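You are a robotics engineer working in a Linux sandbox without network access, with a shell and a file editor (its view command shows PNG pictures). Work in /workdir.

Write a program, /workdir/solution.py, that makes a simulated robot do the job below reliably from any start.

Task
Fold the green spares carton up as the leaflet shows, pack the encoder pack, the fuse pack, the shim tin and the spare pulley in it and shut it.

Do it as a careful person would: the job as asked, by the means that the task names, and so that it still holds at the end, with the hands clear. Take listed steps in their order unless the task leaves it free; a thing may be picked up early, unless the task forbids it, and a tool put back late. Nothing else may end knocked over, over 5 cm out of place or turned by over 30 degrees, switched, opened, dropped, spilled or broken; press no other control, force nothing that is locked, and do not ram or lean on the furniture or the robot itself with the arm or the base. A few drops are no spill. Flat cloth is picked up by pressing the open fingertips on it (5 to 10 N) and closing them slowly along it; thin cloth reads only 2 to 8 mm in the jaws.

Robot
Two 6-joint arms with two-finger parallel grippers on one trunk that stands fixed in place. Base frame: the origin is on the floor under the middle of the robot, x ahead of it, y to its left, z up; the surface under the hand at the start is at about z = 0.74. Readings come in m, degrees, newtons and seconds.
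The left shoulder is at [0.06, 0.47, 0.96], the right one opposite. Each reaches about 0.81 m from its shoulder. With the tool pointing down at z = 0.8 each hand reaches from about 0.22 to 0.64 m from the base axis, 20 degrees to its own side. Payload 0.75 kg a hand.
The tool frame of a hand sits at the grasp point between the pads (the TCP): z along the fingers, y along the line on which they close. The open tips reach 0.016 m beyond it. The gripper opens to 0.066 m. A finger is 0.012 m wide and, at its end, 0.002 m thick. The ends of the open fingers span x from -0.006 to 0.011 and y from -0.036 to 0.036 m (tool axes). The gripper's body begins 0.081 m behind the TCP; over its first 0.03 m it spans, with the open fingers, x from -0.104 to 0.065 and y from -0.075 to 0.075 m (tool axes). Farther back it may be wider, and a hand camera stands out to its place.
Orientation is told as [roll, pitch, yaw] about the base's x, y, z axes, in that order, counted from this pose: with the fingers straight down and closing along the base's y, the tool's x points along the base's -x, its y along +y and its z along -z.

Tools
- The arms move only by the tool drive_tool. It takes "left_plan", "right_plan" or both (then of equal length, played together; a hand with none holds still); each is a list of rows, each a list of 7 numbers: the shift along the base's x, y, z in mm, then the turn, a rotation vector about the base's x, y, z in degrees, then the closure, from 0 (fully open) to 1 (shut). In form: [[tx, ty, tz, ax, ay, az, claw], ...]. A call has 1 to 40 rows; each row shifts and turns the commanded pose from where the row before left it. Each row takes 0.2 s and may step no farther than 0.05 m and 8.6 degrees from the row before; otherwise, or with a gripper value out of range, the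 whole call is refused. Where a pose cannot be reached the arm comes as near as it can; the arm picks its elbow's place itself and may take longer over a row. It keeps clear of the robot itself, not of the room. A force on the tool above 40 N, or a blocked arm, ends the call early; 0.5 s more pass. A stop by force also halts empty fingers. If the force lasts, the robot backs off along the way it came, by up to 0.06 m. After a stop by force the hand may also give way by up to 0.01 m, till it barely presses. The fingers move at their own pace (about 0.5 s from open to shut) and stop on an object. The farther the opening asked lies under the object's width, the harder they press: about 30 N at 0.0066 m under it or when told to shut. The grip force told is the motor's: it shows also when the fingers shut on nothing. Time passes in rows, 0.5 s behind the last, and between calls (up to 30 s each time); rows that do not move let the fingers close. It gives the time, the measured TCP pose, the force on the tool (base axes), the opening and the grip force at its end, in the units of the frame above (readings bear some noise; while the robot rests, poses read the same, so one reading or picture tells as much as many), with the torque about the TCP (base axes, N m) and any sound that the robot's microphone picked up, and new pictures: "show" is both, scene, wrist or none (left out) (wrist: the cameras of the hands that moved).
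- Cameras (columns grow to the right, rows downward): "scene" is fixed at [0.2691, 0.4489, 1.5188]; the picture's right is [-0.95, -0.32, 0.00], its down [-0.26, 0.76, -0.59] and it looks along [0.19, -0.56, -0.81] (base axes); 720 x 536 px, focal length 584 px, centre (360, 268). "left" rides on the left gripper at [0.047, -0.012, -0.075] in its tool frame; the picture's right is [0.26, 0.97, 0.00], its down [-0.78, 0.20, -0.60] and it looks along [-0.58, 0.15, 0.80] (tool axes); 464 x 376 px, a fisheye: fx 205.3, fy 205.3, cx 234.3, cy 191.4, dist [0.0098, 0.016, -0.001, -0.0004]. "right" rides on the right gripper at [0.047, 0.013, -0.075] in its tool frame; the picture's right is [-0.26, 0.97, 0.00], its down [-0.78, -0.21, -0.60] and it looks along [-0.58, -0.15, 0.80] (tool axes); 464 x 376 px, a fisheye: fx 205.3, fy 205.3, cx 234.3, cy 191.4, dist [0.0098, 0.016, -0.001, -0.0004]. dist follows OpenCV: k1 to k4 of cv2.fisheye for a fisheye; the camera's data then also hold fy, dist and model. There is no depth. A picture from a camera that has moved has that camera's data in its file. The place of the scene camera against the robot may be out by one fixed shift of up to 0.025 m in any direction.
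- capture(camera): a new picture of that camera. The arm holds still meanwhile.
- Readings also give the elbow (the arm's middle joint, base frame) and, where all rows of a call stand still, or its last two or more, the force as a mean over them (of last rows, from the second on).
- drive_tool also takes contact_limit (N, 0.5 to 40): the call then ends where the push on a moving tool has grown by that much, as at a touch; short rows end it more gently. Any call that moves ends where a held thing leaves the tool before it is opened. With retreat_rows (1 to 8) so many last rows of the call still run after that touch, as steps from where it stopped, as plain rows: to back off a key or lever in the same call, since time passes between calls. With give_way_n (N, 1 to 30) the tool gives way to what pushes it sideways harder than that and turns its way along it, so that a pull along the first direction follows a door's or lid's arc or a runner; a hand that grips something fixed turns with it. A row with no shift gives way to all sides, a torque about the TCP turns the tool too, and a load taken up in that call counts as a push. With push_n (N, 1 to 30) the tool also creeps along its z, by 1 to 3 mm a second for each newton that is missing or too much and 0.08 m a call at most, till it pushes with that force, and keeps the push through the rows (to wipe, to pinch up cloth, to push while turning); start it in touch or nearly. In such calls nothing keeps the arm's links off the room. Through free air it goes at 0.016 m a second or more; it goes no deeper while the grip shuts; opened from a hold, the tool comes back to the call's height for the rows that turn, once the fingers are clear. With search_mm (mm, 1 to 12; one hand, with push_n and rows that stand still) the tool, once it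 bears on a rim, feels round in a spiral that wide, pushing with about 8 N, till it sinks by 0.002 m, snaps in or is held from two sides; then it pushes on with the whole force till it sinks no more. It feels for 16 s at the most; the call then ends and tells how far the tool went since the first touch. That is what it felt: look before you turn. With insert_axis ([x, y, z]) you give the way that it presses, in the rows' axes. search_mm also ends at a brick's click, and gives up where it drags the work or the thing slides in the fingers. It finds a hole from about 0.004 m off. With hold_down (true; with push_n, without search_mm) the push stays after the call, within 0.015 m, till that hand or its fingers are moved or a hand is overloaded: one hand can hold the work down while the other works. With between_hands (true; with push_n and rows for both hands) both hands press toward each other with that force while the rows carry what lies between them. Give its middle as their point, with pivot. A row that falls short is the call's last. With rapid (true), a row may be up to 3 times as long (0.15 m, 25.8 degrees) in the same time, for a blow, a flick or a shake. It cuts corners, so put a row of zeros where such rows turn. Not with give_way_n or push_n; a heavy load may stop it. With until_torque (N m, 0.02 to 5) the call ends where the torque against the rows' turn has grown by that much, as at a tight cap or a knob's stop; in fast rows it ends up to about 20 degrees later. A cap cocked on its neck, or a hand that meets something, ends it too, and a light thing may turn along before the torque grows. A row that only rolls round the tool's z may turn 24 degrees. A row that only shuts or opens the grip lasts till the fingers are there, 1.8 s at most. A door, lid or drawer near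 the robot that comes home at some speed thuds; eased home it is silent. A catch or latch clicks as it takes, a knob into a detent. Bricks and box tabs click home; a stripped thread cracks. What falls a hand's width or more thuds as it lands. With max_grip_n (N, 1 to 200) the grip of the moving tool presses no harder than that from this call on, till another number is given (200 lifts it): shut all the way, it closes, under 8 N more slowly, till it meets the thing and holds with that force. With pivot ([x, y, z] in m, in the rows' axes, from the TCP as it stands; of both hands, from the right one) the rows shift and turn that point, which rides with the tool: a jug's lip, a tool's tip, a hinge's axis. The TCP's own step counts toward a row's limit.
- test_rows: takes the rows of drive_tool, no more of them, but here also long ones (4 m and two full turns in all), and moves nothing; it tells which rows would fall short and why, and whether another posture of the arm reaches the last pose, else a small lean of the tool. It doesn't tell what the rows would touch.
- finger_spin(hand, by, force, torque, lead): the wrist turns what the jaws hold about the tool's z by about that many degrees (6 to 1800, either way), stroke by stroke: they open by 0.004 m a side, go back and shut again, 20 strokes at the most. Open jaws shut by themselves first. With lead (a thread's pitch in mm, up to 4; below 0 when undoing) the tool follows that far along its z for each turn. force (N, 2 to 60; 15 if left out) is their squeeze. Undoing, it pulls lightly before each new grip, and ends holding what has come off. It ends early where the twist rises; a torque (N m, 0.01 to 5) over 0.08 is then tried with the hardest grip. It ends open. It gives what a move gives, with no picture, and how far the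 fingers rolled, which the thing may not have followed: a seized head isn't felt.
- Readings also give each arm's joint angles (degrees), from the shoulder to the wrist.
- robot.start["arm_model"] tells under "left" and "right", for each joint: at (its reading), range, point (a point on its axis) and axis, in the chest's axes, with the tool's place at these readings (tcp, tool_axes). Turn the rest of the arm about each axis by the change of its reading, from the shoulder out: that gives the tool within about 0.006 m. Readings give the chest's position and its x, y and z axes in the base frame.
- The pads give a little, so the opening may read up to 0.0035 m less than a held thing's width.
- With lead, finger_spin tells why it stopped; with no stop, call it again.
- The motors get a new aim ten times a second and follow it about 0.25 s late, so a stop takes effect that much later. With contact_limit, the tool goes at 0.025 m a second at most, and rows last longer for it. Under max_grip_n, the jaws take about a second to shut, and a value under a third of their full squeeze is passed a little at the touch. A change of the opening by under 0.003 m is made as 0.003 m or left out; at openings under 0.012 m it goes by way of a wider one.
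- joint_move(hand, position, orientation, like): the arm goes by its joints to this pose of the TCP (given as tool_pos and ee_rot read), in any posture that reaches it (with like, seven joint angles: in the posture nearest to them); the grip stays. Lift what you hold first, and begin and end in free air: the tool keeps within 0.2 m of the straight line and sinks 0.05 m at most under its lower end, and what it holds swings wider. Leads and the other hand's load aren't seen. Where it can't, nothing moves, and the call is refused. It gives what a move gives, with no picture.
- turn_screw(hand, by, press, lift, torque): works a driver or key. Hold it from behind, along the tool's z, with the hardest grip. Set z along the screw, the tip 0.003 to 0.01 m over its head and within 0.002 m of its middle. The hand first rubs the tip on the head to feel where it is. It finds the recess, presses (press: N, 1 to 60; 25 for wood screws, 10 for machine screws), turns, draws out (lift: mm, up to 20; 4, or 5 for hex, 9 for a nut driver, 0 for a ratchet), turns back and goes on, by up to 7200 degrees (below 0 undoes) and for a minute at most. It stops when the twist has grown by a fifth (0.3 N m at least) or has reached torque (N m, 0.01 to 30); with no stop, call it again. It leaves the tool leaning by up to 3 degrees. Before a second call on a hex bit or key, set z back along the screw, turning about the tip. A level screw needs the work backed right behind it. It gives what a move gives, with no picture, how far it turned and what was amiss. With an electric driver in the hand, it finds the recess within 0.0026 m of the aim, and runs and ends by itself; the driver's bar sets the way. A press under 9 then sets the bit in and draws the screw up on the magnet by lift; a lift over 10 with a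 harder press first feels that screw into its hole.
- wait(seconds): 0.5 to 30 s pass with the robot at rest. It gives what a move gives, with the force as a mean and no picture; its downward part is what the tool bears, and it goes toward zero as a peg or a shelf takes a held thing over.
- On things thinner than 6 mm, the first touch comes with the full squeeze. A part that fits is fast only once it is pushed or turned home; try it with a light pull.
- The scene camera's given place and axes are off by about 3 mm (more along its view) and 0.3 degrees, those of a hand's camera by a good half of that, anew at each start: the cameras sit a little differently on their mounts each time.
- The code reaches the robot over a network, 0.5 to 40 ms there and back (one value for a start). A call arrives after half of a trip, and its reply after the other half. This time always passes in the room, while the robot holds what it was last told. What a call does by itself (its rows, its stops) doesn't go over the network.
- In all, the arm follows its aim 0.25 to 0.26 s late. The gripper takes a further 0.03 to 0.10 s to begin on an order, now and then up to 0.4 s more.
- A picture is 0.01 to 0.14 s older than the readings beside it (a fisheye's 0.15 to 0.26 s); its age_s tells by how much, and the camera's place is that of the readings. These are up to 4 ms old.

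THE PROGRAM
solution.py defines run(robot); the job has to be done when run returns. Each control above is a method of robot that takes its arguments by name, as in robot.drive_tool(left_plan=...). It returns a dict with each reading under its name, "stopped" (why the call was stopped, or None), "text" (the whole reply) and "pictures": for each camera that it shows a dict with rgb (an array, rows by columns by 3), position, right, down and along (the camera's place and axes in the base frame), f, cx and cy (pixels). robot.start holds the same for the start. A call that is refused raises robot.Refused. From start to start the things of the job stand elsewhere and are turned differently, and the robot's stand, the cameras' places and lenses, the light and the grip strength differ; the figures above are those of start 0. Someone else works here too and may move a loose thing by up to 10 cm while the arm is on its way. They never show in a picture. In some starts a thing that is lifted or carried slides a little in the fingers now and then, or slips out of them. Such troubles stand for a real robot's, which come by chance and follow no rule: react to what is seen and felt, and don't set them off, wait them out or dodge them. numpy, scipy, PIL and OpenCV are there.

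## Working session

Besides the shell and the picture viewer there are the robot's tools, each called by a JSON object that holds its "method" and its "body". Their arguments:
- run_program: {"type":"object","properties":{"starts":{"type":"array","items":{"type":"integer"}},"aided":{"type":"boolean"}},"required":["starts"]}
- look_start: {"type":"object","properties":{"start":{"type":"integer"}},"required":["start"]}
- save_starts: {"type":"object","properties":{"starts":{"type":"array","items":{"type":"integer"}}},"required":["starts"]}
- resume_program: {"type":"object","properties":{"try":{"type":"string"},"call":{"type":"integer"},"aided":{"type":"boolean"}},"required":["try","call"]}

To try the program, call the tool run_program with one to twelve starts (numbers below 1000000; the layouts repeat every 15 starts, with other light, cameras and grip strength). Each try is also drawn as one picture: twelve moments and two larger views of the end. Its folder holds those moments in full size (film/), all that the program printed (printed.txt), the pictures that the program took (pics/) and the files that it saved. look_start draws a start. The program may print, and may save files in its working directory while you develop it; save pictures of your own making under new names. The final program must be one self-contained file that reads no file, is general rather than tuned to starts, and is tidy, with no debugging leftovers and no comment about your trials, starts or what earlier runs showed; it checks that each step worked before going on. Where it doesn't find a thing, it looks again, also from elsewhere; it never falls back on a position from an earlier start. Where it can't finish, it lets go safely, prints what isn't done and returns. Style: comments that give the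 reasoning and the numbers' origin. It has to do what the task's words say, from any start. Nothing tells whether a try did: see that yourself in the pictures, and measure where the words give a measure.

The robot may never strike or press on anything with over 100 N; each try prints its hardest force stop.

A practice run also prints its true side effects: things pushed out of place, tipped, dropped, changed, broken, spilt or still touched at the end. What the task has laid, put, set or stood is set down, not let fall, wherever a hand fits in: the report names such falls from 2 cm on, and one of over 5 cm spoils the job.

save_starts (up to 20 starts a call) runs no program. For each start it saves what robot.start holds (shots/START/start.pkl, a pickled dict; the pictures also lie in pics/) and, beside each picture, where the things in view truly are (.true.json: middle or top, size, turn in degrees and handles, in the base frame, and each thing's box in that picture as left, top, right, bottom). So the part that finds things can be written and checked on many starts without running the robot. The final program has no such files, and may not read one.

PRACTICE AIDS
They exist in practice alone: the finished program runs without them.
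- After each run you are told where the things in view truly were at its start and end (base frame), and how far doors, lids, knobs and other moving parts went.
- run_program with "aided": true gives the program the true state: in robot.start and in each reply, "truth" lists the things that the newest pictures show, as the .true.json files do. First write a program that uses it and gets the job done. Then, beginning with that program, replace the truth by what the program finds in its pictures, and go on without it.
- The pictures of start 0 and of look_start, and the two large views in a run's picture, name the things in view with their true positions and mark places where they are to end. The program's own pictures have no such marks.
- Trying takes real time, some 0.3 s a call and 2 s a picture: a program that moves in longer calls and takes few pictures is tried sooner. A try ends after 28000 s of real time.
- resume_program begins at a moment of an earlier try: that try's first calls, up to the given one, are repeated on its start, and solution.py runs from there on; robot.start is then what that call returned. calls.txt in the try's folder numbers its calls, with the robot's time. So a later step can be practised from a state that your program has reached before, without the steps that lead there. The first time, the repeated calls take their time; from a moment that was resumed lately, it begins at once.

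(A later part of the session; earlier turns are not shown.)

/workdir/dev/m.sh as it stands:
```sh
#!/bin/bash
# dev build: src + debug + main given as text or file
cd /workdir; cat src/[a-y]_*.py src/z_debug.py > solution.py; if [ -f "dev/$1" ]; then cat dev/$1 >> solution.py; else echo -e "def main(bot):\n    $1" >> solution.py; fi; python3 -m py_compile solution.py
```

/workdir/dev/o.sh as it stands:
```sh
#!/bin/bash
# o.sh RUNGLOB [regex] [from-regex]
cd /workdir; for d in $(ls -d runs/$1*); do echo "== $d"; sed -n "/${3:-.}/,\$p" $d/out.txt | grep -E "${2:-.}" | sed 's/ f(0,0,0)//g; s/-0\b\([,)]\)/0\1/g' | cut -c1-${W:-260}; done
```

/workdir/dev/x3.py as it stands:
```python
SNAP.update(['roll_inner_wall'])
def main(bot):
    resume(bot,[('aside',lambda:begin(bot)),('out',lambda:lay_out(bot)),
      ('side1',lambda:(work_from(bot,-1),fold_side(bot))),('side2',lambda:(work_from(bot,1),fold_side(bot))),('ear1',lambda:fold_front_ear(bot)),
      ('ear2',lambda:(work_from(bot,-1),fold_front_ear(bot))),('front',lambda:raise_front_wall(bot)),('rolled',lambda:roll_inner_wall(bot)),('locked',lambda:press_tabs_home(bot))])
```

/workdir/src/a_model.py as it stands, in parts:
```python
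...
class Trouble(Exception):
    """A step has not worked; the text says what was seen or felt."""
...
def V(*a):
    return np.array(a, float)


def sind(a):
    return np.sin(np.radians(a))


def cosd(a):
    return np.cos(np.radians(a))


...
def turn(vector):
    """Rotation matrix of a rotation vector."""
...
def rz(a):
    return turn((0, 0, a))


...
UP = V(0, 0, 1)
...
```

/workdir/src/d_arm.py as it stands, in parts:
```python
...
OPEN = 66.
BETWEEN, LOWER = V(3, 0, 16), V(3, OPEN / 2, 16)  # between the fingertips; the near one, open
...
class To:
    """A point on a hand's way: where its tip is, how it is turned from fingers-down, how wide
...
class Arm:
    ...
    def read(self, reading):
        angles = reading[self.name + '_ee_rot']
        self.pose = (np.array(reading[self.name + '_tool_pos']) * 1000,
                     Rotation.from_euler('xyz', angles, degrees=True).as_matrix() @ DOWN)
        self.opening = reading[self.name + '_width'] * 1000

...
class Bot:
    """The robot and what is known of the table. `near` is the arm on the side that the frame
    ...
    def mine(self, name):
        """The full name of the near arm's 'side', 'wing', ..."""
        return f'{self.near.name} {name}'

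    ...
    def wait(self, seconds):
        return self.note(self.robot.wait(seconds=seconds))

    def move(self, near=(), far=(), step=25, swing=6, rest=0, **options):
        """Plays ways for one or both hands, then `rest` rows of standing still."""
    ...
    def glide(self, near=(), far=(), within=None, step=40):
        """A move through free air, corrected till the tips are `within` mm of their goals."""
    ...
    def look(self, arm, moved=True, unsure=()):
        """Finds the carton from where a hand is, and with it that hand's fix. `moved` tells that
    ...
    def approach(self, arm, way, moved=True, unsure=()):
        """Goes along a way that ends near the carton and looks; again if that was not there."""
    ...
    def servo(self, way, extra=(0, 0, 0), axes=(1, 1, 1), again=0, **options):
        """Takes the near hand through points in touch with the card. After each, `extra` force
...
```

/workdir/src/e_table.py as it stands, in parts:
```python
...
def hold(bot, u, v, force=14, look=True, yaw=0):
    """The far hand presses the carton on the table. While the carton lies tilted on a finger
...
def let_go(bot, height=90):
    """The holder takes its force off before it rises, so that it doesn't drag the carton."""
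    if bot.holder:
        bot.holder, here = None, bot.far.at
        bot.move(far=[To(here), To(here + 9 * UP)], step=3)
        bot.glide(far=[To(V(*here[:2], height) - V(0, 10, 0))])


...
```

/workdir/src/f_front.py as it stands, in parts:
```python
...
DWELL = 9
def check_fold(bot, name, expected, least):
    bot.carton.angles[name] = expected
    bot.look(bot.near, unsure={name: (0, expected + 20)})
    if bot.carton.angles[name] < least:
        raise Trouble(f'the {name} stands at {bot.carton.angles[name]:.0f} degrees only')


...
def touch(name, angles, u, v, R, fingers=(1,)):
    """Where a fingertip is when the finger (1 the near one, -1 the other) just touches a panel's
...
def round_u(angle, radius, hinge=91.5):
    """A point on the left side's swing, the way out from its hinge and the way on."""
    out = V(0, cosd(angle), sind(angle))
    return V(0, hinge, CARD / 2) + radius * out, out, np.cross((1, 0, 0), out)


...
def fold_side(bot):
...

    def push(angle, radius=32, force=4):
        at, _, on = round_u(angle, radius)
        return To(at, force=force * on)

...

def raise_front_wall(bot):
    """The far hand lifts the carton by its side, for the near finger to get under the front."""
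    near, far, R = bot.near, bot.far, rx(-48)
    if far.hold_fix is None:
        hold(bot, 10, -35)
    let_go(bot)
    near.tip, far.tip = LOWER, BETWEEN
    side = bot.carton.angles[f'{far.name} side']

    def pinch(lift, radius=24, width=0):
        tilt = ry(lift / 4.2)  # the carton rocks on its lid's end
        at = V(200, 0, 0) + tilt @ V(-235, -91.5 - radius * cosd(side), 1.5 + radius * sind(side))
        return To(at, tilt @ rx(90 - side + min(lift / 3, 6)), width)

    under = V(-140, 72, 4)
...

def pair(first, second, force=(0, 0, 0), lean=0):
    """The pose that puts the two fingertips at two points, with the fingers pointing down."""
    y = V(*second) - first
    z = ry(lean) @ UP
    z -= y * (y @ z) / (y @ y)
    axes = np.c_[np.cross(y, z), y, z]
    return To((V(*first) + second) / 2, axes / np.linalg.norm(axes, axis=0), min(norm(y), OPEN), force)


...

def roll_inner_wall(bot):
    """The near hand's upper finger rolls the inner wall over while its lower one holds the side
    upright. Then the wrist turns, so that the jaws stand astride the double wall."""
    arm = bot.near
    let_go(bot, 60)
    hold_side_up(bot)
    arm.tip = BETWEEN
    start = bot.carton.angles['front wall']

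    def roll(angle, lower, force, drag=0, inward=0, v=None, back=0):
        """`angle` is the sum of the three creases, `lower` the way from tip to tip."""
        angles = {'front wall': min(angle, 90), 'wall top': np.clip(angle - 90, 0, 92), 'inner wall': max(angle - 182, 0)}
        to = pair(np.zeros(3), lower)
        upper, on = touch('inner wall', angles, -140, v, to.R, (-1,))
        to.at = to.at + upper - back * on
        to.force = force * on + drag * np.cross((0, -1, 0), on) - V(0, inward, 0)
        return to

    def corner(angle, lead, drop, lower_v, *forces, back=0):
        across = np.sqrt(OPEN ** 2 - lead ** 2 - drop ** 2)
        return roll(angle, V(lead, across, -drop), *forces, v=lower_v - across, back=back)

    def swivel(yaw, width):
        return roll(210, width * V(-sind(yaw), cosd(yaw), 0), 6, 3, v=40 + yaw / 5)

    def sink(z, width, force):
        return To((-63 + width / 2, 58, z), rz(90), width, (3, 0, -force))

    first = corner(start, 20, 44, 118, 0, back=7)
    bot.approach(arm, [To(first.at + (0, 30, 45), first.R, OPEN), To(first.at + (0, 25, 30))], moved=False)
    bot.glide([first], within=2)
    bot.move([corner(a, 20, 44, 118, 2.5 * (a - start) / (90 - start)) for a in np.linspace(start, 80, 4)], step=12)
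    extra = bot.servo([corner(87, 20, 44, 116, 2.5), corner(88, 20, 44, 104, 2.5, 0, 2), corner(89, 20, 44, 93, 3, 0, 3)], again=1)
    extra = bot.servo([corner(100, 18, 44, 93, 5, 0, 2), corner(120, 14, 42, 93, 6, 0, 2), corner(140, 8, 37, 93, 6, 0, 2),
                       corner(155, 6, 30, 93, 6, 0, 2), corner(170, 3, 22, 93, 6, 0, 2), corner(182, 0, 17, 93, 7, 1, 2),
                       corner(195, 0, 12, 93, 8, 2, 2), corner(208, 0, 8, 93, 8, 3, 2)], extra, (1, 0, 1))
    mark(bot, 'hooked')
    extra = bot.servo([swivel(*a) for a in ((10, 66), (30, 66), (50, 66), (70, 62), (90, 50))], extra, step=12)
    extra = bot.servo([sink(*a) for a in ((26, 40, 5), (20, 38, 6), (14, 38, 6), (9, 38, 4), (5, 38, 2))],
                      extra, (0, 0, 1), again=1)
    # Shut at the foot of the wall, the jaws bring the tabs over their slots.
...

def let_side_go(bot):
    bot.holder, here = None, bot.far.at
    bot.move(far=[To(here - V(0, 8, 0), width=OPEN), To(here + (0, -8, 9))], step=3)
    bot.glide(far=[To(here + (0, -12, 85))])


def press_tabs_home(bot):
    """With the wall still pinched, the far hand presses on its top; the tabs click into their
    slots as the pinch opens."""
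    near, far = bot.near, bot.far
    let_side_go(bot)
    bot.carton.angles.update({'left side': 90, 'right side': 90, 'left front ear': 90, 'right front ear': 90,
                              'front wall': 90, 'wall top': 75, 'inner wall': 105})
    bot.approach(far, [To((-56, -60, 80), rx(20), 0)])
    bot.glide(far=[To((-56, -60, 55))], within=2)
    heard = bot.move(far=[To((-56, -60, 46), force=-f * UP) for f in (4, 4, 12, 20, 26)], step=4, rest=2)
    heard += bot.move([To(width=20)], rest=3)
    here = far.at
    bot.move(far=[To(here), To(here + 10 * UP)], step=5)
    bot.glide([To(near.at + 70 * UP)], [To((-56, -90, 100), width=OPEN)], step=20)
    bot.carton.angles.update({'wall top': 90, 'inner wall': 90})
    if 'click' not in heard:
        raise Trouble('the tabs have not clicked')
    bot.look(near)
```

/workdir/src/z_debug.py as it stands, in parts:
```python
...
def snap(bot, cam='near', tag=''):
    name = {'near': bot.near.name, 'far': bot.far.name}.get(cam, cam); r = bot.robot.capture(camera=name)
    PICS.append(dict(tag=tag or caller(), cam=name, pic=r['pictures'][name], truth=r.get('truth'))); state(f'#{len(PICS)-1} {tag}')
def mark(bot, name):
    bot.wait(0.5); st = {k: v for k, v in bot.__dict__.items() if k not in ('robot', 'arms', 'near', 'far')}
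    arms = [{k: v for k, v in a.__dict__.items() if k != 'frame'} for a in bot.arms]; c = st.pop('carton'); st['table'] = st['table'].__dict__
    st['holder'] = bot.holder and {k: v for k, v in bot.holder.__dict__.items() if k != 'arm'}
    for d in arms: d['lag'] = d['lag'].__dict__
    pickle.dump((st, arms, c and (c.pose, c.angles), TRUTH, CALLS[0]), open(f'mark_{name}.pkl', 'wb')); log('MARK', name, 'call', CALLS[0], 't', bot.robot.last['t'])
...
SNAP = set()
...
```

{"method": "run_program", "body": {"starts": [4,13,12,6], "aided": true}}

```text
start 4: the program ran to its end; ended at 370 s after 216 calls; force stops 1, the hardest at 60 N; side effects: kit box is still touched; kit box left side is still touched; picture: runs/045_start4/film.png
truly, at the start (base frame, m): green spares carton middle [0.369, 0.091, 0.741], turned -120.0 degrees; encoder pack middle [0.635, 0.189, 0.749], turned -83.0 degrees; green spares carton inside top [0.37, 0.091, 0.743], turned -120.0 degrees; fuse pack middle [0.323, -0.188, 0.749], turned 45.0 degrees; shim tin middle [0.294, -0.06, 0.749], turned 4.0 degrees; spare pulley middle [0.293, 0.294, 0.748], turned -43.0 degrees; green spares carton right back ear middle [0.383, -0.048, 0.741], turned to 0.0 degrees (shut 90.0, open 0.0); green spares carton left side middle [0.426, 0.189, 0.741], turned to 0.0 degrees (shut 90.0, open 0.0); green spares carton left front ear middle [0.352, 0.232, 0.741], turned to -0.0 degrees (shut 90.0, open 0.0); green spares carton right side middle [0.312, -0.006, 0.741], turned to 0.0 degrees (shut 90.0, open 0.0); green spares carton right lid wing middle [0.459, -0.08, 0.741], turned to 0.0 degrees (shut 90.0, open 0.0); green spares carton left back ear middle [0.497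, 0.147, 0.741], turned to 0.0 degrees (shut 90.0, open 0.0); green spares carton back wall middle [0.441, 0.05, 0.741], turned to -0.0 degrees (shut 90.0, open 0.0); green spares carton right front ear middle [0.238, 0.037, 0.741], turned to -0.0 degrees (shut 90.0, open 0.0); yellow tray middle [0.405, 0.42, 0.752], turned -180.0 degrees; green spares carton front wall middle [0.297, 0.133, 0.741], turned to -0.0 degrees (shut 90.0, open 0.0)
truly, at the end (base frame, m): green spares carton middle [0.394, 0.025, 0.741], turned -92.0 degrees; encoder pack middle [0.601, 0.269, 0.749], turned -83.0 degrees; green spares carton inside top [0.395, 0.025, 0.743], turned -92.0 degrees; fuse pack middle [0.324, -0.231, 0.749], turned 1.0 degrees; spare pulley middle [0.293, 0.294, 0.748], turned -43.0 degrees; green spares carton left side middle [0.397, 0.117, 0.763], turned to 88.5 degrees (shut 90.0, open 0.0); green spares carton left back ear middle [0.479, 0.115, 0.763], turned to -3.6 degrees (shut 90.0, open 0.0); green spares carton right front ear middle [0.328, -0.044, 0.769], turned to 80.3 degrees (shut 90.0, open 0.0); green spares carton back wall middle [0.477, 0.022, 0.742], turned to 0.0 degrees (shut 90.0, open 0.0); green spares carton left front ear middle [0.336, 0.092, 0.764], turned to 85.7 degrees (shut 90.0, open 0.0); green spares carton inner wall middle [0.287, 0.029, 0.796], turned to 1.4 degrees (shut 90.0, open 0.0); green spares carton wall top middle [0.302, 0.028, 0.777], turned to 1.4 degrees (shut 90.0, open 0.0); green spares carton front wall middle [0.318, 0.027, 0.758], turned to 49.4 degrees (shut 90.0, open 0.0); green spares carton right side middle [0.39, -0.072, 0.762], turned to 75.6 degrees (shut 90.0, open 0.0); green spares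 carton left lid wing middle [0.561, 0.122, 0.742], turned to 1.4 degrees (shut 90.0, open 0.0); green spares carton lid middle [0.555, 0.019, 0.742], turned to -0.0 degrees (shut 90.0, open 0.0)
truly, parts that move: green spares carton right back ear turns from 90 (shut) to 0 (open) degrees: 0 at the start, -7.9 to 0.1 on the way, -0.5 at the end; green spares carton left side turns from 90 (shut) to 0 (open) degrees: 0 at the start, 0 to 141.8 on the way, 88.5 at the end; green spares carton left front ear turns from 90 (shut) to 0 (open) degrees: -0 at the start, -16.3 to 133.3 on the way, 85.7 at the end; green spares carton right side turns from 90 (shut) to 0 (open) degrees: 0 at the start, 0 to 138.2 on the way, 75.6 at the end; green spares carton right lid wing turns from 90 (shut) to 0 (open) degrees: 0 at the start, 0 to 0 on the way, 0 at the end; green spares carton left back ear turns from 90 (shut) to 0 (open) degrees: 0 at the start, -16.2 to 0.1 on the way, -3.6 at the end; green spares carton back wall turns from 90 (shut) to 0 (open) degrees: -0 at the start, -0.1 to 10.8 on the way, 0 at the end; green spares carton right front ear turns from 90 (shut) to 0 (open) degrees: -0 at the start, -7.9 to 136.9 on the way, 80.3 at the end

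start 13: the program ran to its end; ended at 355 s after 200 calls; force stops 1, the hardest at 53 N; side effects: kit box is still touched; kit box left side is still touched; picture: runs/045_start13/film.png
truly, at the start (base frame, m): green spares carton middle [0.401, -0.005, 0.741], turned -90.0 degrees; encoder pack middle [0.282, 0.165, 0.749], turned -58.0 degrees; green spares carton inside top [0.403, -0.005, 0.743], turned -90.0 degrees; fuse pack middle [0.343, -0.231, 0.749], turned -85.0 degrees; shim tin middle [0.512, -0.162, 0.749], turned 178.0 degrees; spare pulley middle [0.508, 0.212, 0.748], turned -80.0 degrees; green spares carton left front ear middle [0.315, 0.108, 0.741], turned to -0.0 degrees (shut 90.0, open 0.0); green spares carton left side middle [0.4, 0.109, 0.741], turned to 0.0 degrees (shut 90.0, open 0.0); green spares carton front wall middle [0.318, -0.005, 0.741], turned to -0.0 degrees (shut 90.0, open 0.0); green spares carton wall top middle [0.293, -0.005, 0.741], turned to -0.0 degrees (shut 90.0, open 0.0); green spares carton inner wall middle [0.269, -0.005, 0.741], turned to 0.0 degrees (shut 90.0, open 0.0); green spares carton left back ear middle [0.483, 0.109, 0.741], turned to 0.0 degrees (shut 90.0, open 0.0); green spares carton right front ear middle [0.316, -0.118, 0.741], turned to -0.0 degrees (shut 90.0, open 0.0); green spares carton right side middle [0.402, -0.118, 0.741], turned to 0.0 degrees (shut 90.0, open 0.0); yellow tray middle [0.405, 0.32, 0.752], turned -180.0 degrees; green spares carton back wall middle [0.484, -0.004, 0.741], turned to -0.0 degrees (shut 90.0, open 0.0)
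truly, at the end (base frame, m): green spares carton middle [0.394, 0.001, 0.741], turned -90.0 degrees; encoder pack middle [0.263, 0.252, 0.749], turned -1.0 degrees; green spares carton inside top [0.396, 0.001, 0.743], turned -90.0 degrees; fuse pack middle [0.344, -0.248, 0.749], turned 1.0 degrees; spare pulley middle [0.55, 0.25, 0.748], turned -80.0 degrees; green spares carton left side middle [0.393, 0.094, 0.763], turned to 85.6 degrees (shut 90.0, open 0.0); green spares carton left back ear middle [0.476, 0.097, 0.763], turned to -6.3 degrees (shut 90.0, open 0.0); green spares carton right front ear middle [0.331, -0.071, 0.769], turned to 80.0 degrees (shut 90.0, open 0.0); green spares carton back wall middle [0.477, 0.001, 0.742], turned to 0.0 degrees (shut 90.0, open 0.0); green spares carton left front ear middle [0.332, 0.067, 0.765], turned to 82.9 degrees (shut 90.0, open 0.0); green spares carton inner wall middle [0.285, 0.001, 0.795], turned to 1.4 degrees (shut 90.0, open 0.0); green spares carton wall top middle [0.301, 0.001, 0.776], turned to 1.3 degrees (shut 90.0, open 0.0); green spares carton front wall middle [0.318, 0.001, 0.758], turned to 47.8 degrees (shut 90.0, open 0.0); green spares carton right side middle [0.394, -0.096, 0.762], turned to 74.3 degrees (shut 90.0, open 0.0); green spares carton left lid wing middle [0.557, 0.104, 0.742], turned to 1.4 degrees (shut 90.0, open 0.0); green spares carton lid middle [0.555, 0.002, 0.742], turned to -0.0 degrees (shut 90.0, open 0.0)
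truly, parts that move: green spares carton left front ear turns from 90 (shut) to 0 (open) degrees: -0 at the start, -18.8 to 137.6 on the way, 82.9 at the end; green spares carton left side turns from 90 (shut) to 0 (open) degrees: 0 at the start, 0 to 142.7 on the way, 85.6 at the end; green spares carton front wall turns from 90 (shut) to 0 (open) degrees: -0 at the start, -0 to 86.9 on the way, 47.8 at the end; green spares carton wall top turns from 90 (shut) to 0 (open) degrees: -0 at the start, -0 to 5 on the way, 1.3 at the end; green spares carton inner wall turns from 90 (shut) to 0 (open) degrees: 0 at the start, 0 to 3.3 on the way, 1.4 at the end; green spares carton left back ear turns from 90 (shut) to 0 (open) degrees: 0 at the start, -18.8 to 0.1 on the way, -6.3 at the end; green spares carton right front ear turns from 90 (shut) to 0 (open) degrees: -0 at the start, -4.9 to 135.5 on the way, 80 at the end; green spares carton right side turns from 90 (shut) to 0 (open) degrees: 0 at the start, 0 to 137.1 on the way, 74.3 at the end

start 12: the program ran to its end; ended at 350 s after 202 calls; force stops 1, the hardest at 42 N; side effects: kit box is still touched; kit box left side is still touched; picture: runs/045_start12/film.png
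truly, at the start (base frame, m): green spares carton middle [0.402, 0.104, 0.741], turned -69.0 degrees; encoder pack middle [0.38, 0.312, 0.749], turned -115.0 degrees; green spares carton inside top [0.404, 0.105, 0.743], turned -69.0 degrees; fuse pack middle [0.536, -0.042, 0.749], turned -166.0 degrees; shim tin middle [0.34, -0.104, 0.749], turned 12.0 degrees; spare pulley middle [0.304, 0.338, 0.748], turned -174.0 degrees; green spares carton right front ear middle [0.363, -0.032, 0.741], turned to -0.0 degrees (shut 90.0, open 0.0); green spares carton inner wall middle [0.279, 0.057, 0.741], turned to -0.0 degrees (shut 90.0, open 0.0); green spares carton wall top middle [0.302, 0.066, 0.741], turned to -0.0 degrees (shut 90.0, open 0.0); green spares carton front wall middle [0.325, 0.074, 0.741], turned to -0.0 degrees (shut 90.0, open 0.0); green spares carton right side middle [0.443, -0.001, 0.741], turned to 0.0 degrees (shut 90.0, open 0.0); green spares carton left front ear middle [0.282, 0.179, 0.741], turned to -0.0 degrees (shut 90.0, open 0.0); green spares carton left side middle [0.362, 0.21, 0.741], turned to 0.0 degrees (shut 90.0, open 0.0); green spares carton left back ear middle [0.439, 0.239, 0.741], turned to 0.0 degrees (shut 90.0, open 0.0); green spares carton right back ear middle [0.52, 0.029, 0.741], turned to 0.0 degrees (shut 90.0, open 0.0); green spares carton back wall middle [0.48, 0.134, 0.741], turned to -0.0 degrees (shut 90.0, open 0.0)
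truly, at the end (base frame, m): green spares carton middle [0.408, 0.04, 0.741], turned -90.0 degrees; encoder pack middle [0.38, 0.312, 0.749], turned -115.0 degrees; green spares carton inside top [0.41, 0.04, 0.743], turned -90.0 degrees; fuse pack middle [0.443, -0.222, 0.749], turned 178.0 degrees; shim tin middle [0.338, -0.223, 0.749], turned 12.0 degrees; spare pulley middle [0.304, 0.338, 0.748], turned -174.0 degrees; green spares carton left side middle [0.408, 0.131, 0.763], turned to 91.8 degrees (shut 90.0, open 0.0); green spares carton left back ear middle [0.49, 0.136, 0.763], turned to -11.8 degrees (shut 90.0, open 0.0); green spares carton right front ear middle [0.345, -0.034, 0.771], turned to 78.8 degrees (shut 90.0, open 0.0); green spares carton back wall middle [0.491, 0.04, 0.742], turned to 0.0 degrees (shut 90.0, open 0.0); green spares carton left front ear middle [0.349, 0.104, 0.762], turned to 88.4 degrees (shut 90.0, open 0.0); green spares carton inner wall middle [0.302, 0.04, 0.797], turned to 1.4 degrees (shut 90.0, open 0.0); green spares carton wall top middle [0.317, 0.04, 0.778], turned to 1.4 degrees (shut 90.0, open 0.0); green spares carton front wall middle [0.333, 0.04, 0.758], turned to 50.5 degrees (shut 90.0, open 0.0); green spares carton right side middle [0.408, -0.059, 0.762], turned to 70.6 degrees (shut 90.0, open 0.0); green spares carton left lid wing middle [0.572, 0.143, 0.742], turned to 1.4 degrees (shut 90.0, open 0.0)
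truly, parts that move: green spares carton right front ear turns from 90 (shut) to 0 (open) degrees: -0 at the start, -0.8 to 133.3 on the way, 78.8 at the end; green spares carton inner wall turns from 90 (shut) to 0 (open) degrees: -0 at the start, -0 to 2.7 on the way, 1.4 at the end; green spares carton wall top turns from 90 (shut) to 0 (open) degrees: -0 at the start, -0 to 4.6 on the way, 1.4 at the end; green spares carton front wall turns from 90 (shut) to 0 (open) degrees: -0 at the start, -0 to 89.9 on the way, 50.5 at the end; green spares carton right side turns from 90 (shut) to 0 (open) degrees: 0 at the start, 0 to 129.9 on the way, 70.6 at the end; green spares carton left front ear turns from 90 (shut) to 0 (open) degrees: -0 at the start, -26.7 to 140.3 on the way, 88.4 at the end; green spares carton left side turns from 90 (shut) to 0 (open) degrees: 0 at the start, 0 to 145.5 on the way, 91.8 at the end; green spares carton left back ear turns from 90 (shut) to 0 (open) degrees: 0 at the start, -26.6 to 0.2 on the way, -11.8 at the end

start 6: the program ran to its end; ended at 329 s after 185 calls; force stops 1, the hardest at 56 N; side effects: kit box is still touched; kit box left side is still touched; picture: runs/045_start6/film.png
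truly, at the start (base frame, m): green spares carton middle [0.389, 0.121, 0.741], turned -88.0 degrees; encoder pack middle [0.413, 0.32, 0.749], turned -14.0 degrees; green spares carton inside top [0.391, 0.121, 0.743], turned -88.0 degrees; fuse pack middle [0.472, -0.077, 0.749], turned 106.0 degrees; shim tin middle [0.308, -0.143, 0.749], turned 119.0 degrees; spare pulley middle [0.489, 0.302, 0.748], turned 88.0 degrees; green spares carton right front ear middle [0.307, 0.005, 0.741], turned to -0.0 degrees (shut 90.0, open 0.0); green spares carton right side middle [0.392, 0.008, 0.741], turned to 0.0 degrees (shut 90.0, open 0.0); green spares carton wall top middle [0.281, 0.117, 0.741], turned to -0.0 degrees (shut 90.0, open 0.0); green spares carton inner wall middle [0.256, 0.117, 0.741], turned to 0.0 degrees (shut 90.0, open 0.0); green spares carton front wall middle [0.306, 0.118, 0.741], turned to -0.0 degrees (shut 90.0, open 0.0); green spares carton right back ear middle [0.475, 0.01, 0.741], turned to 0.0 degrees (shut 90.0, open 0.0); green spares carton left front ear middle [0.3, 0.231, 0.741], turned to -0.0 degrees (shut 90.0, open 0.0); green spares carton left side middle [0.386, 0.234, 0.741], turned to 0.0 degrees (shut 90.0, open 0.0); green spares carton back wall middle [0.472, 0.123, 0.741], turned to -0.0 degrees (shut 90.0, open 0.0); scrap tray middle [0.505, -0.22, 0.754], turned -90.0 degrees
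truly, at the end (base frame, m): green spares carton middle [0.387, 0.05, 0.741], turned -92.0 degrees; encoder pack middle [0.413, 0.32, 0.749], turned -14.0 degrees; green spares carton inside top [0.389, 0.05, 0.743], turned -92.0 degrees; fuse pack middle [0.385, -0.215, 0.749], turned -178.0 degrees; spare pulley middle [0.489, 0.302, 0.748], turned 88.0 degrees; green spares carton left side middle [0.39, 0.142, 0.763], turned to 89.0 degrees (shut 90.0, open 0.0); green spares carton left back ear middle [0.472, 0.143, 0.763], turned to -8.1 degrees (shut 90.0, open 0.0); green spares carton right front ear middle [0.322, -0.019, 0.769], turned to 80.6 degrees (shut 90.0, open 0.0); green spares carton back wall middle [0.47, 0.047, 0.742], turned to 0.0 degrees (shut 90.0, open 0.0); green spares carton left front ear middle [0.329, 0.117, 0.763], turned to 86.2 degrees (shut 90.0, open 0.0); green spares carton inner wall middle [0.281, 0.054, 0.797], turned to 1.4 degrees (shut 90.0, open 0.0); green spares carton wall top middle [0.296, 0.053, 0.777], turned to 1.4 degrees (shut 90.0, open 0.0); green spares carton front wall middle [0.312, 0.053, 0.758], turned to 50.5 degrees (shut 90.0, open 0.0); green spares carton right side middle [0.384, -0.047, 0.763], turned to 75.9 degrees (shut 90.0, open 0.0); green spares carton left lid wing middle [0.554, 0.148, 0.742], turned to 1.4 degrees (shut 90.0, open 0.0); green spares carton lid middle [0.548, 0.045, 0.742], turned to -0.0 degrees (shut 90.0, open 0.0)
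truly, parts that move: green spares carton right front ear turns from 90 (shut) to 0 (open) degrees: -0 at the start, -9.2 to 138 on the way, 80.6 at the end; green spares carton right side turns from 90 (shut) to 0 (open) degrees: 0 at the start, 0 to 138.8 on the way, 75.9 at the end; green spares carton wall top turns from 90 (shut) to 0 (open) degrees: -0 at the start, -0 to 5.9 on the way, 1.4 at the end; green spares carton inner wall turns from 90 (shut) to 0 (open) degrees: 0 at the start, 0 to 3.9 on the way, 1.4 at the end; green spares carton front wall turns from 90 (shut) to 0 (open) degrees: -0 at the start, -0 to 92.2 on the way, 50.5 at the end; green spares carton right back ear turns from 90 (shut) to 0 (open) degrees: 0 at the start, -9.2 to 0.1 on the way, -0.4 at the end; green spares carton left front ear turns from 90 (shut) to 0 (open) degrees: -0 at the start, -21 to 137.4 on the way, 86.2 at the end; green spares carton left side turns from 90 (shut) to 0 (open) degrees: 0 at the start, 0 to 143.5 on the way, 89 at the end
```

```bash
cd /workdir; dev/o.sh 045 '.' 'MARK front' | grep -E "==|hold_side|press_down|STOP|FAIL" | cut -c1-210; dev/o.sh 045_start12 'fold_side|front_ear|MARK' | sed -n '4,40p' | cut -c1-190
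```

```text
== runs/045_start12
[340] hold_side_up:1400 L(22,-73,59) e(-0.5,3.1,3.0) F(1,2,2) w66/0 
   >> #29 hold_side_up:1400 l m0.80 fix(3.1,-1.0,0.6,-2.5,0.5,-2.1) true (407,39,0) est (9.8,-1.2,2.3)  ls=79 rs=71 lfe=83~72 rfe=79~74 lbe=-12~0 fw=51 wt=1 iw=1 llw=1
[342] hold_side_up:1401 L(21,-76,51) e(-1.3,-0.2,-0.9) F(13,12,-3) w66/0 
[343] press_down:1144 L(22,-76,16) e(0.4,-0.2,-0.1) F(0,0,2) w66/0 
[344] press_down:1145 L(22,-76,7) e(0.2,-0.3,-0.3) f(0,0,-6) F(-12,-10,10) w65/0 
[345] press_down:1148 L(23,-76,7) e(1.0,0.5,-0.2) f(0,0,-15) F(-8,-8,19) w65/0 
[347] hold_side_up:1404 L(23,-72,7) e(0.6,-3.1,0.1) f(0,1,-15) F(-11,-13,19) w51/0 
[350] roll_inner_wall:1438 R(-132,103,24) e(0.0,0.0,0.0) F(-1,2,4) w65/0 STOP stopped in row 4 (right hand): the force on the tool passed its limit at 42 
FAIL stopped in row 4 (right hand): the force on the tool passed its limit at 42 N (the readings are from after the stop); the commanded pose is now the measured one 842
== runs/045_start13
[346] hold_side_up:1400 L(23,-74,59) e(1.2,1.5,3.4) F(3,3,3) w66/0 
   >> #26 hold_side_up:1400 l m0.85 fix(-2.2,-3.9,-3.2,1.5,-1.6,-1.1) true (392,2,0) est (-2.1,-5.0,-0.8)  ls=77 rs=74 lfe=79~72 rfe=80~74 lbe=-6~0 rbe=-1 fw=49 wt=1 iw=1 llw=1
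[347] hold_side_up:1401 L(23,-76,50) e(0.5,-0.4,-2.3) F(14,15,-4) w66/0 
[348] press_down:1144 L(21,-76,18) e(-0.7,0.1,2.3) F(-3,-3,3) w66/0 
[350] press_down:1145 L(21,-76,7) e(-0.9,-0.6,-0.4) f(0,0,-6) F(-11,-10,10) w66/0 
[351] press_down:1148 L(21,-76,6) e(0.1,-0.1,-0.3) f(0,0,-15) F(5,5,10) w66/0 
[352] hold_side_up:1404 L(22,-73,6) e(0.3,-4.5,0.1) f(0,1,-15) F(-12,-15,21) w50/0 
[355] roll_inner_wall:1438 R(-136,106,23) e(0.0,0.0,0.0) F(-1,2,6) w66/0 STOP stopped in row 3 (right hand): the force on the tool passed its limit at 53 
FAIL stopped in row 3 (right hand): the force on the tool passed its limit at 53 N (the readings are from after the stop); the commanded pose is now the measured one 842
== runs/045_start4
[359] hold_side_up:1400 L(21,-75,58) e(-0.7,0.7,1.7) F(1,1,3) w66/0 
   >> #28 hold_side_up:1400 l m0.90 fix(-4.2,-5.1,0.5,0.8,0.1,1.2) true (394,24,-2) est (-5.4,-7.8,-1.3)  ls=76 rs=76 lfe=78 rfe=80~74 lbe=-4~0 fw=50 wt=1 iw=1 llw=1
[360] hold_side_up:1401 L(21,-76,53) e(-0.6,-0.6,0.9) F(-8,-6,0) w66/0 
[361] press_down:1144 L(23,-77,12) e(1.4,-1.0,-3.8) F(-10,-7,3) w66/0 
[362] press_down:1144 L(22,-77,14) e(0.3,-1.5,-2.2) F(0,0,-4) w66/0 
[363] press_down:1144 L(22,-77,15) e(0.4,-0.8,-1.4) F(5,4,-5) w66/0 
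[365] press_down:1145 L(22,-76,8) e(-0.3,0.1,0.9) f(0,0,-6) F(0,-1,6) w66/0 
[366] press_down:1148 L(22,-75,8) e(0.0,0.2,-0.3) f(0,0,-15) F(9,7,10) w66/0 
[367] hold_side_up:1404 L(22,-73,8) e(-0.5,-4.1,0.1) f(0,1,-15) F(-10,-11,18) w50/0 
[370] roll_inner_wall:1438 R(-134,103,25) e(0.0,0.0,0.0) F(0,0,4) w65/0 STOP stopped in row 3 (right hand): the force on the tool passed its limit at 60 
FAIL stopped in row 3 (right hand): the force on the tool passed its limit at 60 N (the readings are from after the stop); the commanded pose is now the measured one 842
== runs/045_start6
[320] hold_side_up:1400 L(24,-75,60) e(1.6,1.2,3.5) F(3,2,3) w66/0 
   >> #24 hold_side_up:1400 l m0.88 fix(1.8,0.7,-1.7,-0.5,-1.8,0.3) true (387,49,-2) est (5.5,1.4,1.1)  ls=77 rs=76 lfe=80~73 rfe=81~68 lbe=-8~0 fw=51 wt=1 iw=1 llw=1
[321] hold_side_up:1401 L(22,-75,51) e(-0.5,0.4,-1.3) F(12,12,-4) w66/0 
[322] press_down:1144 L(22,-74,16) e(-0.4,1.3,0.5) F(-2,-1,2) w66/0 
[323] press_down:1145 L(22,-76,7) e(-0.2,-0.2,0.4) f(0,0,-6) F(-2,-1,14) w66/0 
[324] press_down:1148 L(22,-76,7) e(0.1,-0.1,-0.2) f(0,0,-15) F(3,2,15) w66/0 
[326] hold_side_up:1404 L(22,-73,8) e(-0.3,-4.4,0.4) f(0,1,-15) F(-12,-14,23) w50/0 
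[329] roll_inner_wall:1438 R(-132,106,24) e(0.0,0.0,0.0) F(1,2,6) w65/0 STOP stopped in row 3 (right hand): the force on the tool passed its limit at 56 
FAIL stopped in row 3 (right hand): the force on the tool passed its limit at 56 N (the readings are from after the stop); the commanded pose is now the measured one 842
[147] fold_side:1310 R(1,81,30) e(0.5,0.6,-1.8) f(0,-4,-1) F(-7,9,3) w66/0 
[147] fold_side:1311 R(1,75,26) e(0.7,0.9,-2.4) f(0,-3,-2) F(-6,9,5) w66/0 L(0,-17,5) e(0.3,-1.9,0.2) f(0,2,-14) F(3,1,8) w66/0 
[148] fold_side:1311 R(1,70,23) e(0.8,0.7,-1.9) f(-1,-2,-1) F(-6,9,5) w66/0 L(0,-17,5) e(0.2,-2.0,0.3) f(1,2,-14) F(-3,-4,7) w66/0 
[149] fold_side:1311 R(0,66,23) e(-0.5,-1.0,0.8) f(-2,0,1) F(-6,7,6) w66/0 L(1,-16,5) e(1.4,-1.5,0.7) f(3,3,-14) F(2,1,3) w66/0 
[150] fold_side:1311 R(0,65,23) e(-1.6,-1.5,1.0) f(-2,0,0) F(-6,7,4) w66/0 L(1,-16,5) e(1.4,-1.5,0.5) f(3,4,-14) F(-3,-2,5) w66/0 
[163] fold_side:1313 R(0,122,28) e(-0.5,2.0,-2.0) F(8,-6,-5) w66/0 
[165] fold_side:1314 R(-1,142,70) e(-0.9,1.5,0.2) F(6,-5,-5) w66/0 
   >> #15 fold_side:1315 r m0.83 fix(9.5,-3.7,0.2,0.4,0.6,4.5) true (412,40,1) est (6.2,-4.4,2.4)  ls=15 rs=76 rfe=-1 llw=1
MARK side1 call 97 t 166.0
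[182] fold_side:1302 L(1,149,24) e(0.8,2.9,2.2) F(-4,3,3) w66/0 
   >> #17 fold_side:1302 l m0.80 fix(3.5,0.4,2.3,-0.6,-3.1,-1.5) true (412,39,1) est (6.6,-2.1,1.1)  ls=15 rs=76 rfe=-1 llw=1
[183] fold_side:1303 L(-1,143,6) e(-1.2,1.1,-1.3) F(-5,3,3) w66/0 
[184] fold_side:1303 L(0,142,7) e(0.1,-0.5,-0.4) F(-3,2,1) w66/0 
[186] fold_side:1304 L(4,130,2) e(3.8,4.8,-1.4) F(-4,5,4) w66/0 
[188] fold_side:1310 L(0,79,31) e(-0.5,-1.6,-0.6) f(0,-4,-1) F(-5,8,4) w66/0 
[189] fold_side:1311 L(0,73,28) e(-0.1,-1.1,-0.5) f(0,-3,-2) F(-5,7,6) w66/0 R(2,-17,5) e(-1.6,-3.6,-0.2) f(0,2,-14) F(2,0,9) w66/0 
[189] fold_side:1311 L(0,70,25) e(-0.0,0.1,-0.1) f(-1,-2,-1) F(-7,9,8) w66/0 R(2,-17,5) e(-1.5,-3.5,-0.3) f(1,2,-14) F(4,3,11) w66/0 
[190] fold_side:1311 L(0,68,23) e(0.2,1.2,1.0) f(-1,-2,-2) F(-8,11,12) w66/0 R(2,-17,5) e(-1.2,-3.9,-0.3) f(2,4,-14) F(-1,-1,10) w66/0 
[191] fold_side:1311 L(0,67,22) e(0.2,0.1,-0.3) f(0,-3,-4) F(-8,12,11) w66/0 R(2,-17,5) e(-1.1,-4.0,-0.1) f(3,6,-14) F(1,-2,6) w66/0 
[205] fold_side:1313 L(1,119,29) e(1.0,-0.9,-1.0) F(7,-4,-6) w66/0 
[206] fold_side:1314 L(2,140,71) e(1.7,0.4,0.8) F(6,-5,-7) w66/0 
   >> #18 fold_side:1315 l m0.74 fix(3.1,0.6,2.3,-0.8,-3.0,-1.8) true (413,36,1) est (4.1,-1.6,0.5)  ls=86 rs=76 lfe=-12~0 rfe=-1 lbe=-12~0 llw=1
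MARK side2 call 120 t 207.4
[220] fold_front_ear:1333 L(-99,107,56) e(-0.6,0.7,-2.2) F(-4,5,0) w28/0 
   >> #20 fold_front_ear:1333 l m0.76 fix(4.0,-3.3,1.7,-2.6,0.4,-1.9) true (412,35,1) est (9.5,0.2,1.9)  ls=86 rs=76 lfe=-12~0 rfe=-1 lbe=-12~0 llw=1
[222] fold_front_ear:1334 L(-97,105,54) e(1.3,-0.5,1.8) F(6,-8,-3) w28/0 
[223] fold_front_ear:1335 L(-99,93,12) e(-0.9,-1.2,0.1) f(0,-1,0) F(-4,7,2) w28/0 
[227] fold_front_ear:1336 L(-41,48,14) e(3.9,-1.5,2.3) f(2,-1,0) F(-7,8,2) w28/0 
[228] fold_front_ear:1337 L(-26,54,15) e(6.2,0.6,2.6) f(2,0,0) F(-6,7,3) w28/0 R(20,-43,6) e(-2.4,-2.4,0.0) f(-1,0,-14) F(4,4,9) w66/0 
[229] fold_front_ear:1337 L(-26,54,13) e(6.2,0.8,1.4) f(1,1,0) F(1,0,0) w28/0 R(19,-44,6) e(-3.1,-3.1,-0.0) f(0,1,-14) F(-2,0,8) w66/0 
[241] fold_front_ear:1339 L(-91,64,11) e(-2.3,-0.1,-0.6) F(6,-10,-5) w28/0 
[242] fold_front_ear:1340 L(-91,62,71) e(-1.9,-2.4,0.6) F(0,0,-4) w28/0 
   >> #21 fold_front_ear:1341 l m0.86 fix(3.7,-1.0,3.3,-1.5,0.9,-2.1) true (410,34,1) est (8.9,3.5,1.8)  ls=78 rs=76 lfe=73 rfe=-1 lbe=-12~0 llw=1
MARK ear1 call 141 t 243.9
[260] fold_front_ear:1333 R(-99,106,58) e(-0.7,0.5,0.2) F(1,-1,3) w28/0 
   >> #23 fold_front_ear:1333 r m0.79 fix(12.0,-8.3,0.3,-1.7,0.8,2.2) true (409,35,1) est (7.9,0.3,0.6)  ls=78 rs=76 lfe=73 rfe=-1 lbe=-12~0 llw=1
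[262] fold_front_ear:1334 R(-98,106,51) e(-0.2,-0.1,-1.4) F(-5,8,2) w28/0 
```

```bash
cd /workdir; python3 - <<'E'
s=open('src/f_front.py').read()
a=s.index("    def push(angle, radius=32, force=4):"); b=s.index("def raise_front_wall")
s=s[:a]+'''    def push(angle, force=0):
        at, _, on = round_u(angle, 33)
        return To(at, force=force * on)

    bot.move([push(a, 4) for a in np.linspace(15, 110, 7)], step=10, rest=2)
    bot.carton.angles[name] = 110
    bot.look(arm, unsure={name: (80, 130)})
    bot.servo([push(125, 4), push(137, 5), push(145, 7), push(152, 8)], again=1)
    bot.wait(DWELL + 2)
    bot.move([push(a) for a in range(140, 60, -15)] + [To((0, 120, 30))], step=10)
    bot.glide([To((0, 140, 70))])
    ears = [bot.mine('front ear'), bot.mine('back ear')]
    bot.carton.angles.update({name: 88, ears[0]: -15, ears[1]: -15})
    bot.look(arm, unsure={name: (0, 105), ears[0]: (-50, 5), ears[1]: (-50, 5)})
    if bot.carton.angles[name] < 70:
        raise Trouble(f'the {name} has not stayed up')


def fold_front_ear(bot):
    """The ear is taken in the fork of the fingers and pushed low down, by a finger that leans
    back and rolls with it. Pushed at its top, it would bend the side with it."""
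    arm, name, width = bot.near, bot.mine('front ear'), 28
    let_go(bot, 45)
    hold(bot, 22, -40)
    arm.tip = V(3, width / 2, 16)

    def push(angle, force=0, back=0, up=0):
        along = V(-cosd(angle), -sind(angle), 0)
        R = turn(along * np.clip(angle / 7, 0, 16)) @ rz(0.75 * angle)
        at, on = touch('left front ear', {'left side': bot.carton.angles[bot.mine('side')], 'left front ear': angle}, -99, 103, R)
        return To(at - back * on + up * UP, R, width, force * on)

    def start(up):
        return push(bot.carton.angles[name], back=10, up=up)

    bot.approach(arm, [start(75), start(46)], unsure={name: (-50, 90)})
    bot.glide([start(40)], within=2.5)
    bot.move([start(0)], step=12)
    bot.move([push(a, 1.5) for a in np.linspace(bot.carton.angles[name], 120, 9)], step=10, swing=8)
    bot.servo([push(133, 1.5)], again=1)
    bot.wait(DWELL)
    bot.move([push(a) for a in (115, 100, 85)] + [push(70, back=6)], step=12, swing=8)
    bot.glide([push(70, back=6, up=58)], step=20)
    check_fold(bot, name, 78, 66)


'''+s[b:]
a=s.index("def pair("); b=s.index("def press_tabs_home")
s=s[:a]+'''def roll_inner_wall(bot):
    """One finger rolls the inner wall over; the other comes down outside the front wall."""
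    arm, v, R = bot.near, 50, rz(90)
    start = bot.carton.angles['front wall']
    arm.tip = V(3, -OPEN / 2, 16)

    def roll(angle, force, drag=0, back=0):
        """`angle` is the sum of the three creases."""
        angles = {'front wall': min(angle, 90), 'wall top': np.clip(angle - 90, 0, 92), 'inner wall': max(angle - 182, 0)}
        at, on = touch('inner wall', angles, -141 - max(0, 90 - angle) / 5, v, R, (-1,))
        return To(at - back * on, R, OPEN, force * on + drag * np.cross((0, -1, 0), on))

    def sink(z, width, force):
        return To((-63 + width / 2, v, z), R, width, (3, 0, -force))

    first = roll(start, 0, back=7)
    bot.approach(arm, [To(first.at + (0, 20, 55), R, OPEN), To(first.at + (-5, 0, 30))])
    bot.glide([first], within=2)
    bot.move([roll(a, 2.5 * (a - start) / (90 - start)) for a in np.linspace(start, 85, 4)], step=12)
    extra = bot.servo([roll(100, 5), roll(120, 6), roll(140, 6), roll(160, 6), roll(178, 7, 1), roll(195, 8, 2), roll(208, 8, 3)])
    mark(bot, 'hooked')
    arm.tip = BETWEEN
    extra = bot.servo([sink(*a) for a in ((28, 44, 6), (20, 38, 6), (14, 38, 6), (9, 38, 4), (5, 38, 2))],
                      extra, (0, 0, 1), again=1)
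    # Shut at the foot of the wall, the jaws bring the tabs over their slots.
    bot.move([To((arm.at[0] - 14, v, 5), R, 0, extra)], rest=4, max_grip_n=200)


'''+s[b:]
s=s.replace("    let_side_go(bot)\n","    let_go(bot)\n")
open('src/f_front.py','w').write(s)
s=open('src/z_debug.py').read()
s+='''
_w = Bot.wait
def _wait(s, t):
    r = _w(s, t)
    if t > 6 and 'dwell' in SNAP: snap(s, 'near', 'dwell')
    return r
Bot.wait = _wait
'''
open('src/z_debug.py','w').write(s)
E
sed -i "s/SNAP.update(\['roll_inner_wall'\])/SNAP.update(['roll_inner_wall','dwell'])/" dev/x3.py; dev/m.sh x3.py
cat > dev/dry.py <<'E'
# prints the ways of a step without a robot (fingertip heights, joint limits)
import glob
exec(''.join(open(f).read() for f in sorted(glob.glob('/workdir/src/[a-y]_*.py'))))
np.set_printoptions(precision=1,suppress=True,linewidth=200)
E
python3 - <<'E'
exec(open('/workdir/dev/dry.py').read())
for angle in (-20,0,45,90,133):
    along = V(-cosd(angle), -sind(angle), 0); R = turn(along * np.clip(angle / 7, 0, 16)) @ rz(0.75 * angle)
    print(angle,*touch('left front ear', {'left side':88, 'left front ear': angle}, -99, 103, R), R[:,2])
for angle in (50,70,90,120,160,180,208):
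    angles = {'front wall': min(angle, 90), 'wall top': np.clip(angle - 90, 0, 92), 'inner wall': max(angle - 182, 0)}
    at,on=touch('inner wall', angles, -141 - max(0, 90 - angle) / 5, 50, rz(90), (-1,)); print(angle,at,on,np.cross((0, -1, 0), on))
E
```

```text
-20 [-95.9 107.7  12.4] [-0.3 -0.9  0. ] [0. 0. 1.]
0 [-99.   93.4  12.9] [ 0. -1.  0.] [0. 0. 1.]
45 [-88.8  64.8  13.9] [ 0.7 -0.7  0. ] [-0.1  0.1  1. ]
90 [-61.6  51.1  14.4] [ 1. -0.  0.] [-0.2  0.   1. ]
133 [-33.4  59.3  14.1] [ 0.7  0.7 -0. ] [-0.2 -0.2  1. ]
50 [-131.8   50.    56.7] [0.8 0.  0.6] [-0.6  0.   0.8]
70 [-102.8   50.    75.3] [0.9 0.  0.3] [-0.3  0.   0.9]
90 [-70.8  50.   81. ] [1. 0. 0.] [-0.  0.  1.]
120 [-46.   50.   77.7] [ 0.9  0.  -0.5] [0.5 0.  0.9]
160 [-27.9  50.   59. ] [ 0.3  0.  -0.9] [0.9 0.  0.3]
180 [-25.  50.  46.] [ 0.  0. -1.] [1. 0. 0.]
208 [-27.8  50.   31.7] [-0.5  0.  -0.9] [ 0.9  0.  -0.5]
```

```bash
cd /workdir; python3 - <<'E'
s=open('src/f_front.py').read()
s=s.replace("arm, v, R = bot.near, 50, rz(90)","arm, v, R = bot.near, 56, rz(90)")
s=s.replace("""    arm.tip = V(3, -OPEN / 2, 16)
""","""    arm.tip = BETWEEN
""")
s=s.replace("""        return To(at - back * on, R, OPEN, force * on + drag * np.cross((0, -1, 0), on))""","""        width = 24 if angle < 85 else 56  # narrow near the robot's platform
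        return To(at - back * on - (width / 2, 0, 0), R, width, force * on + drag * np.cross((0, -1, 0), on))""")
s=s.replace("[To(first.at + (0, 20, 55), R, OPEN), To(first.at + (-5, 0, 30))]","[To(first.at + (0, 20, 55), R, first.width), To(first.at + (0, 0, 30))]")
s=s.replace("""    mark(bot, 'hooked')
    arm.tip = BETWEEN
""","""    mark(bot, 'hooked')
""")
s=s.replace("np.linspace(start, 85, 4)], step=12)\n    extra = bot.servo([roll(100","np.linspace(start, 80, 4)], step=12)\n    extra = bot.servo([roll(88, 3), roll(100")
open('src/f_front.py','w').write(s)
E
dev/m.sh x3.py
```

```text
(no output)
```

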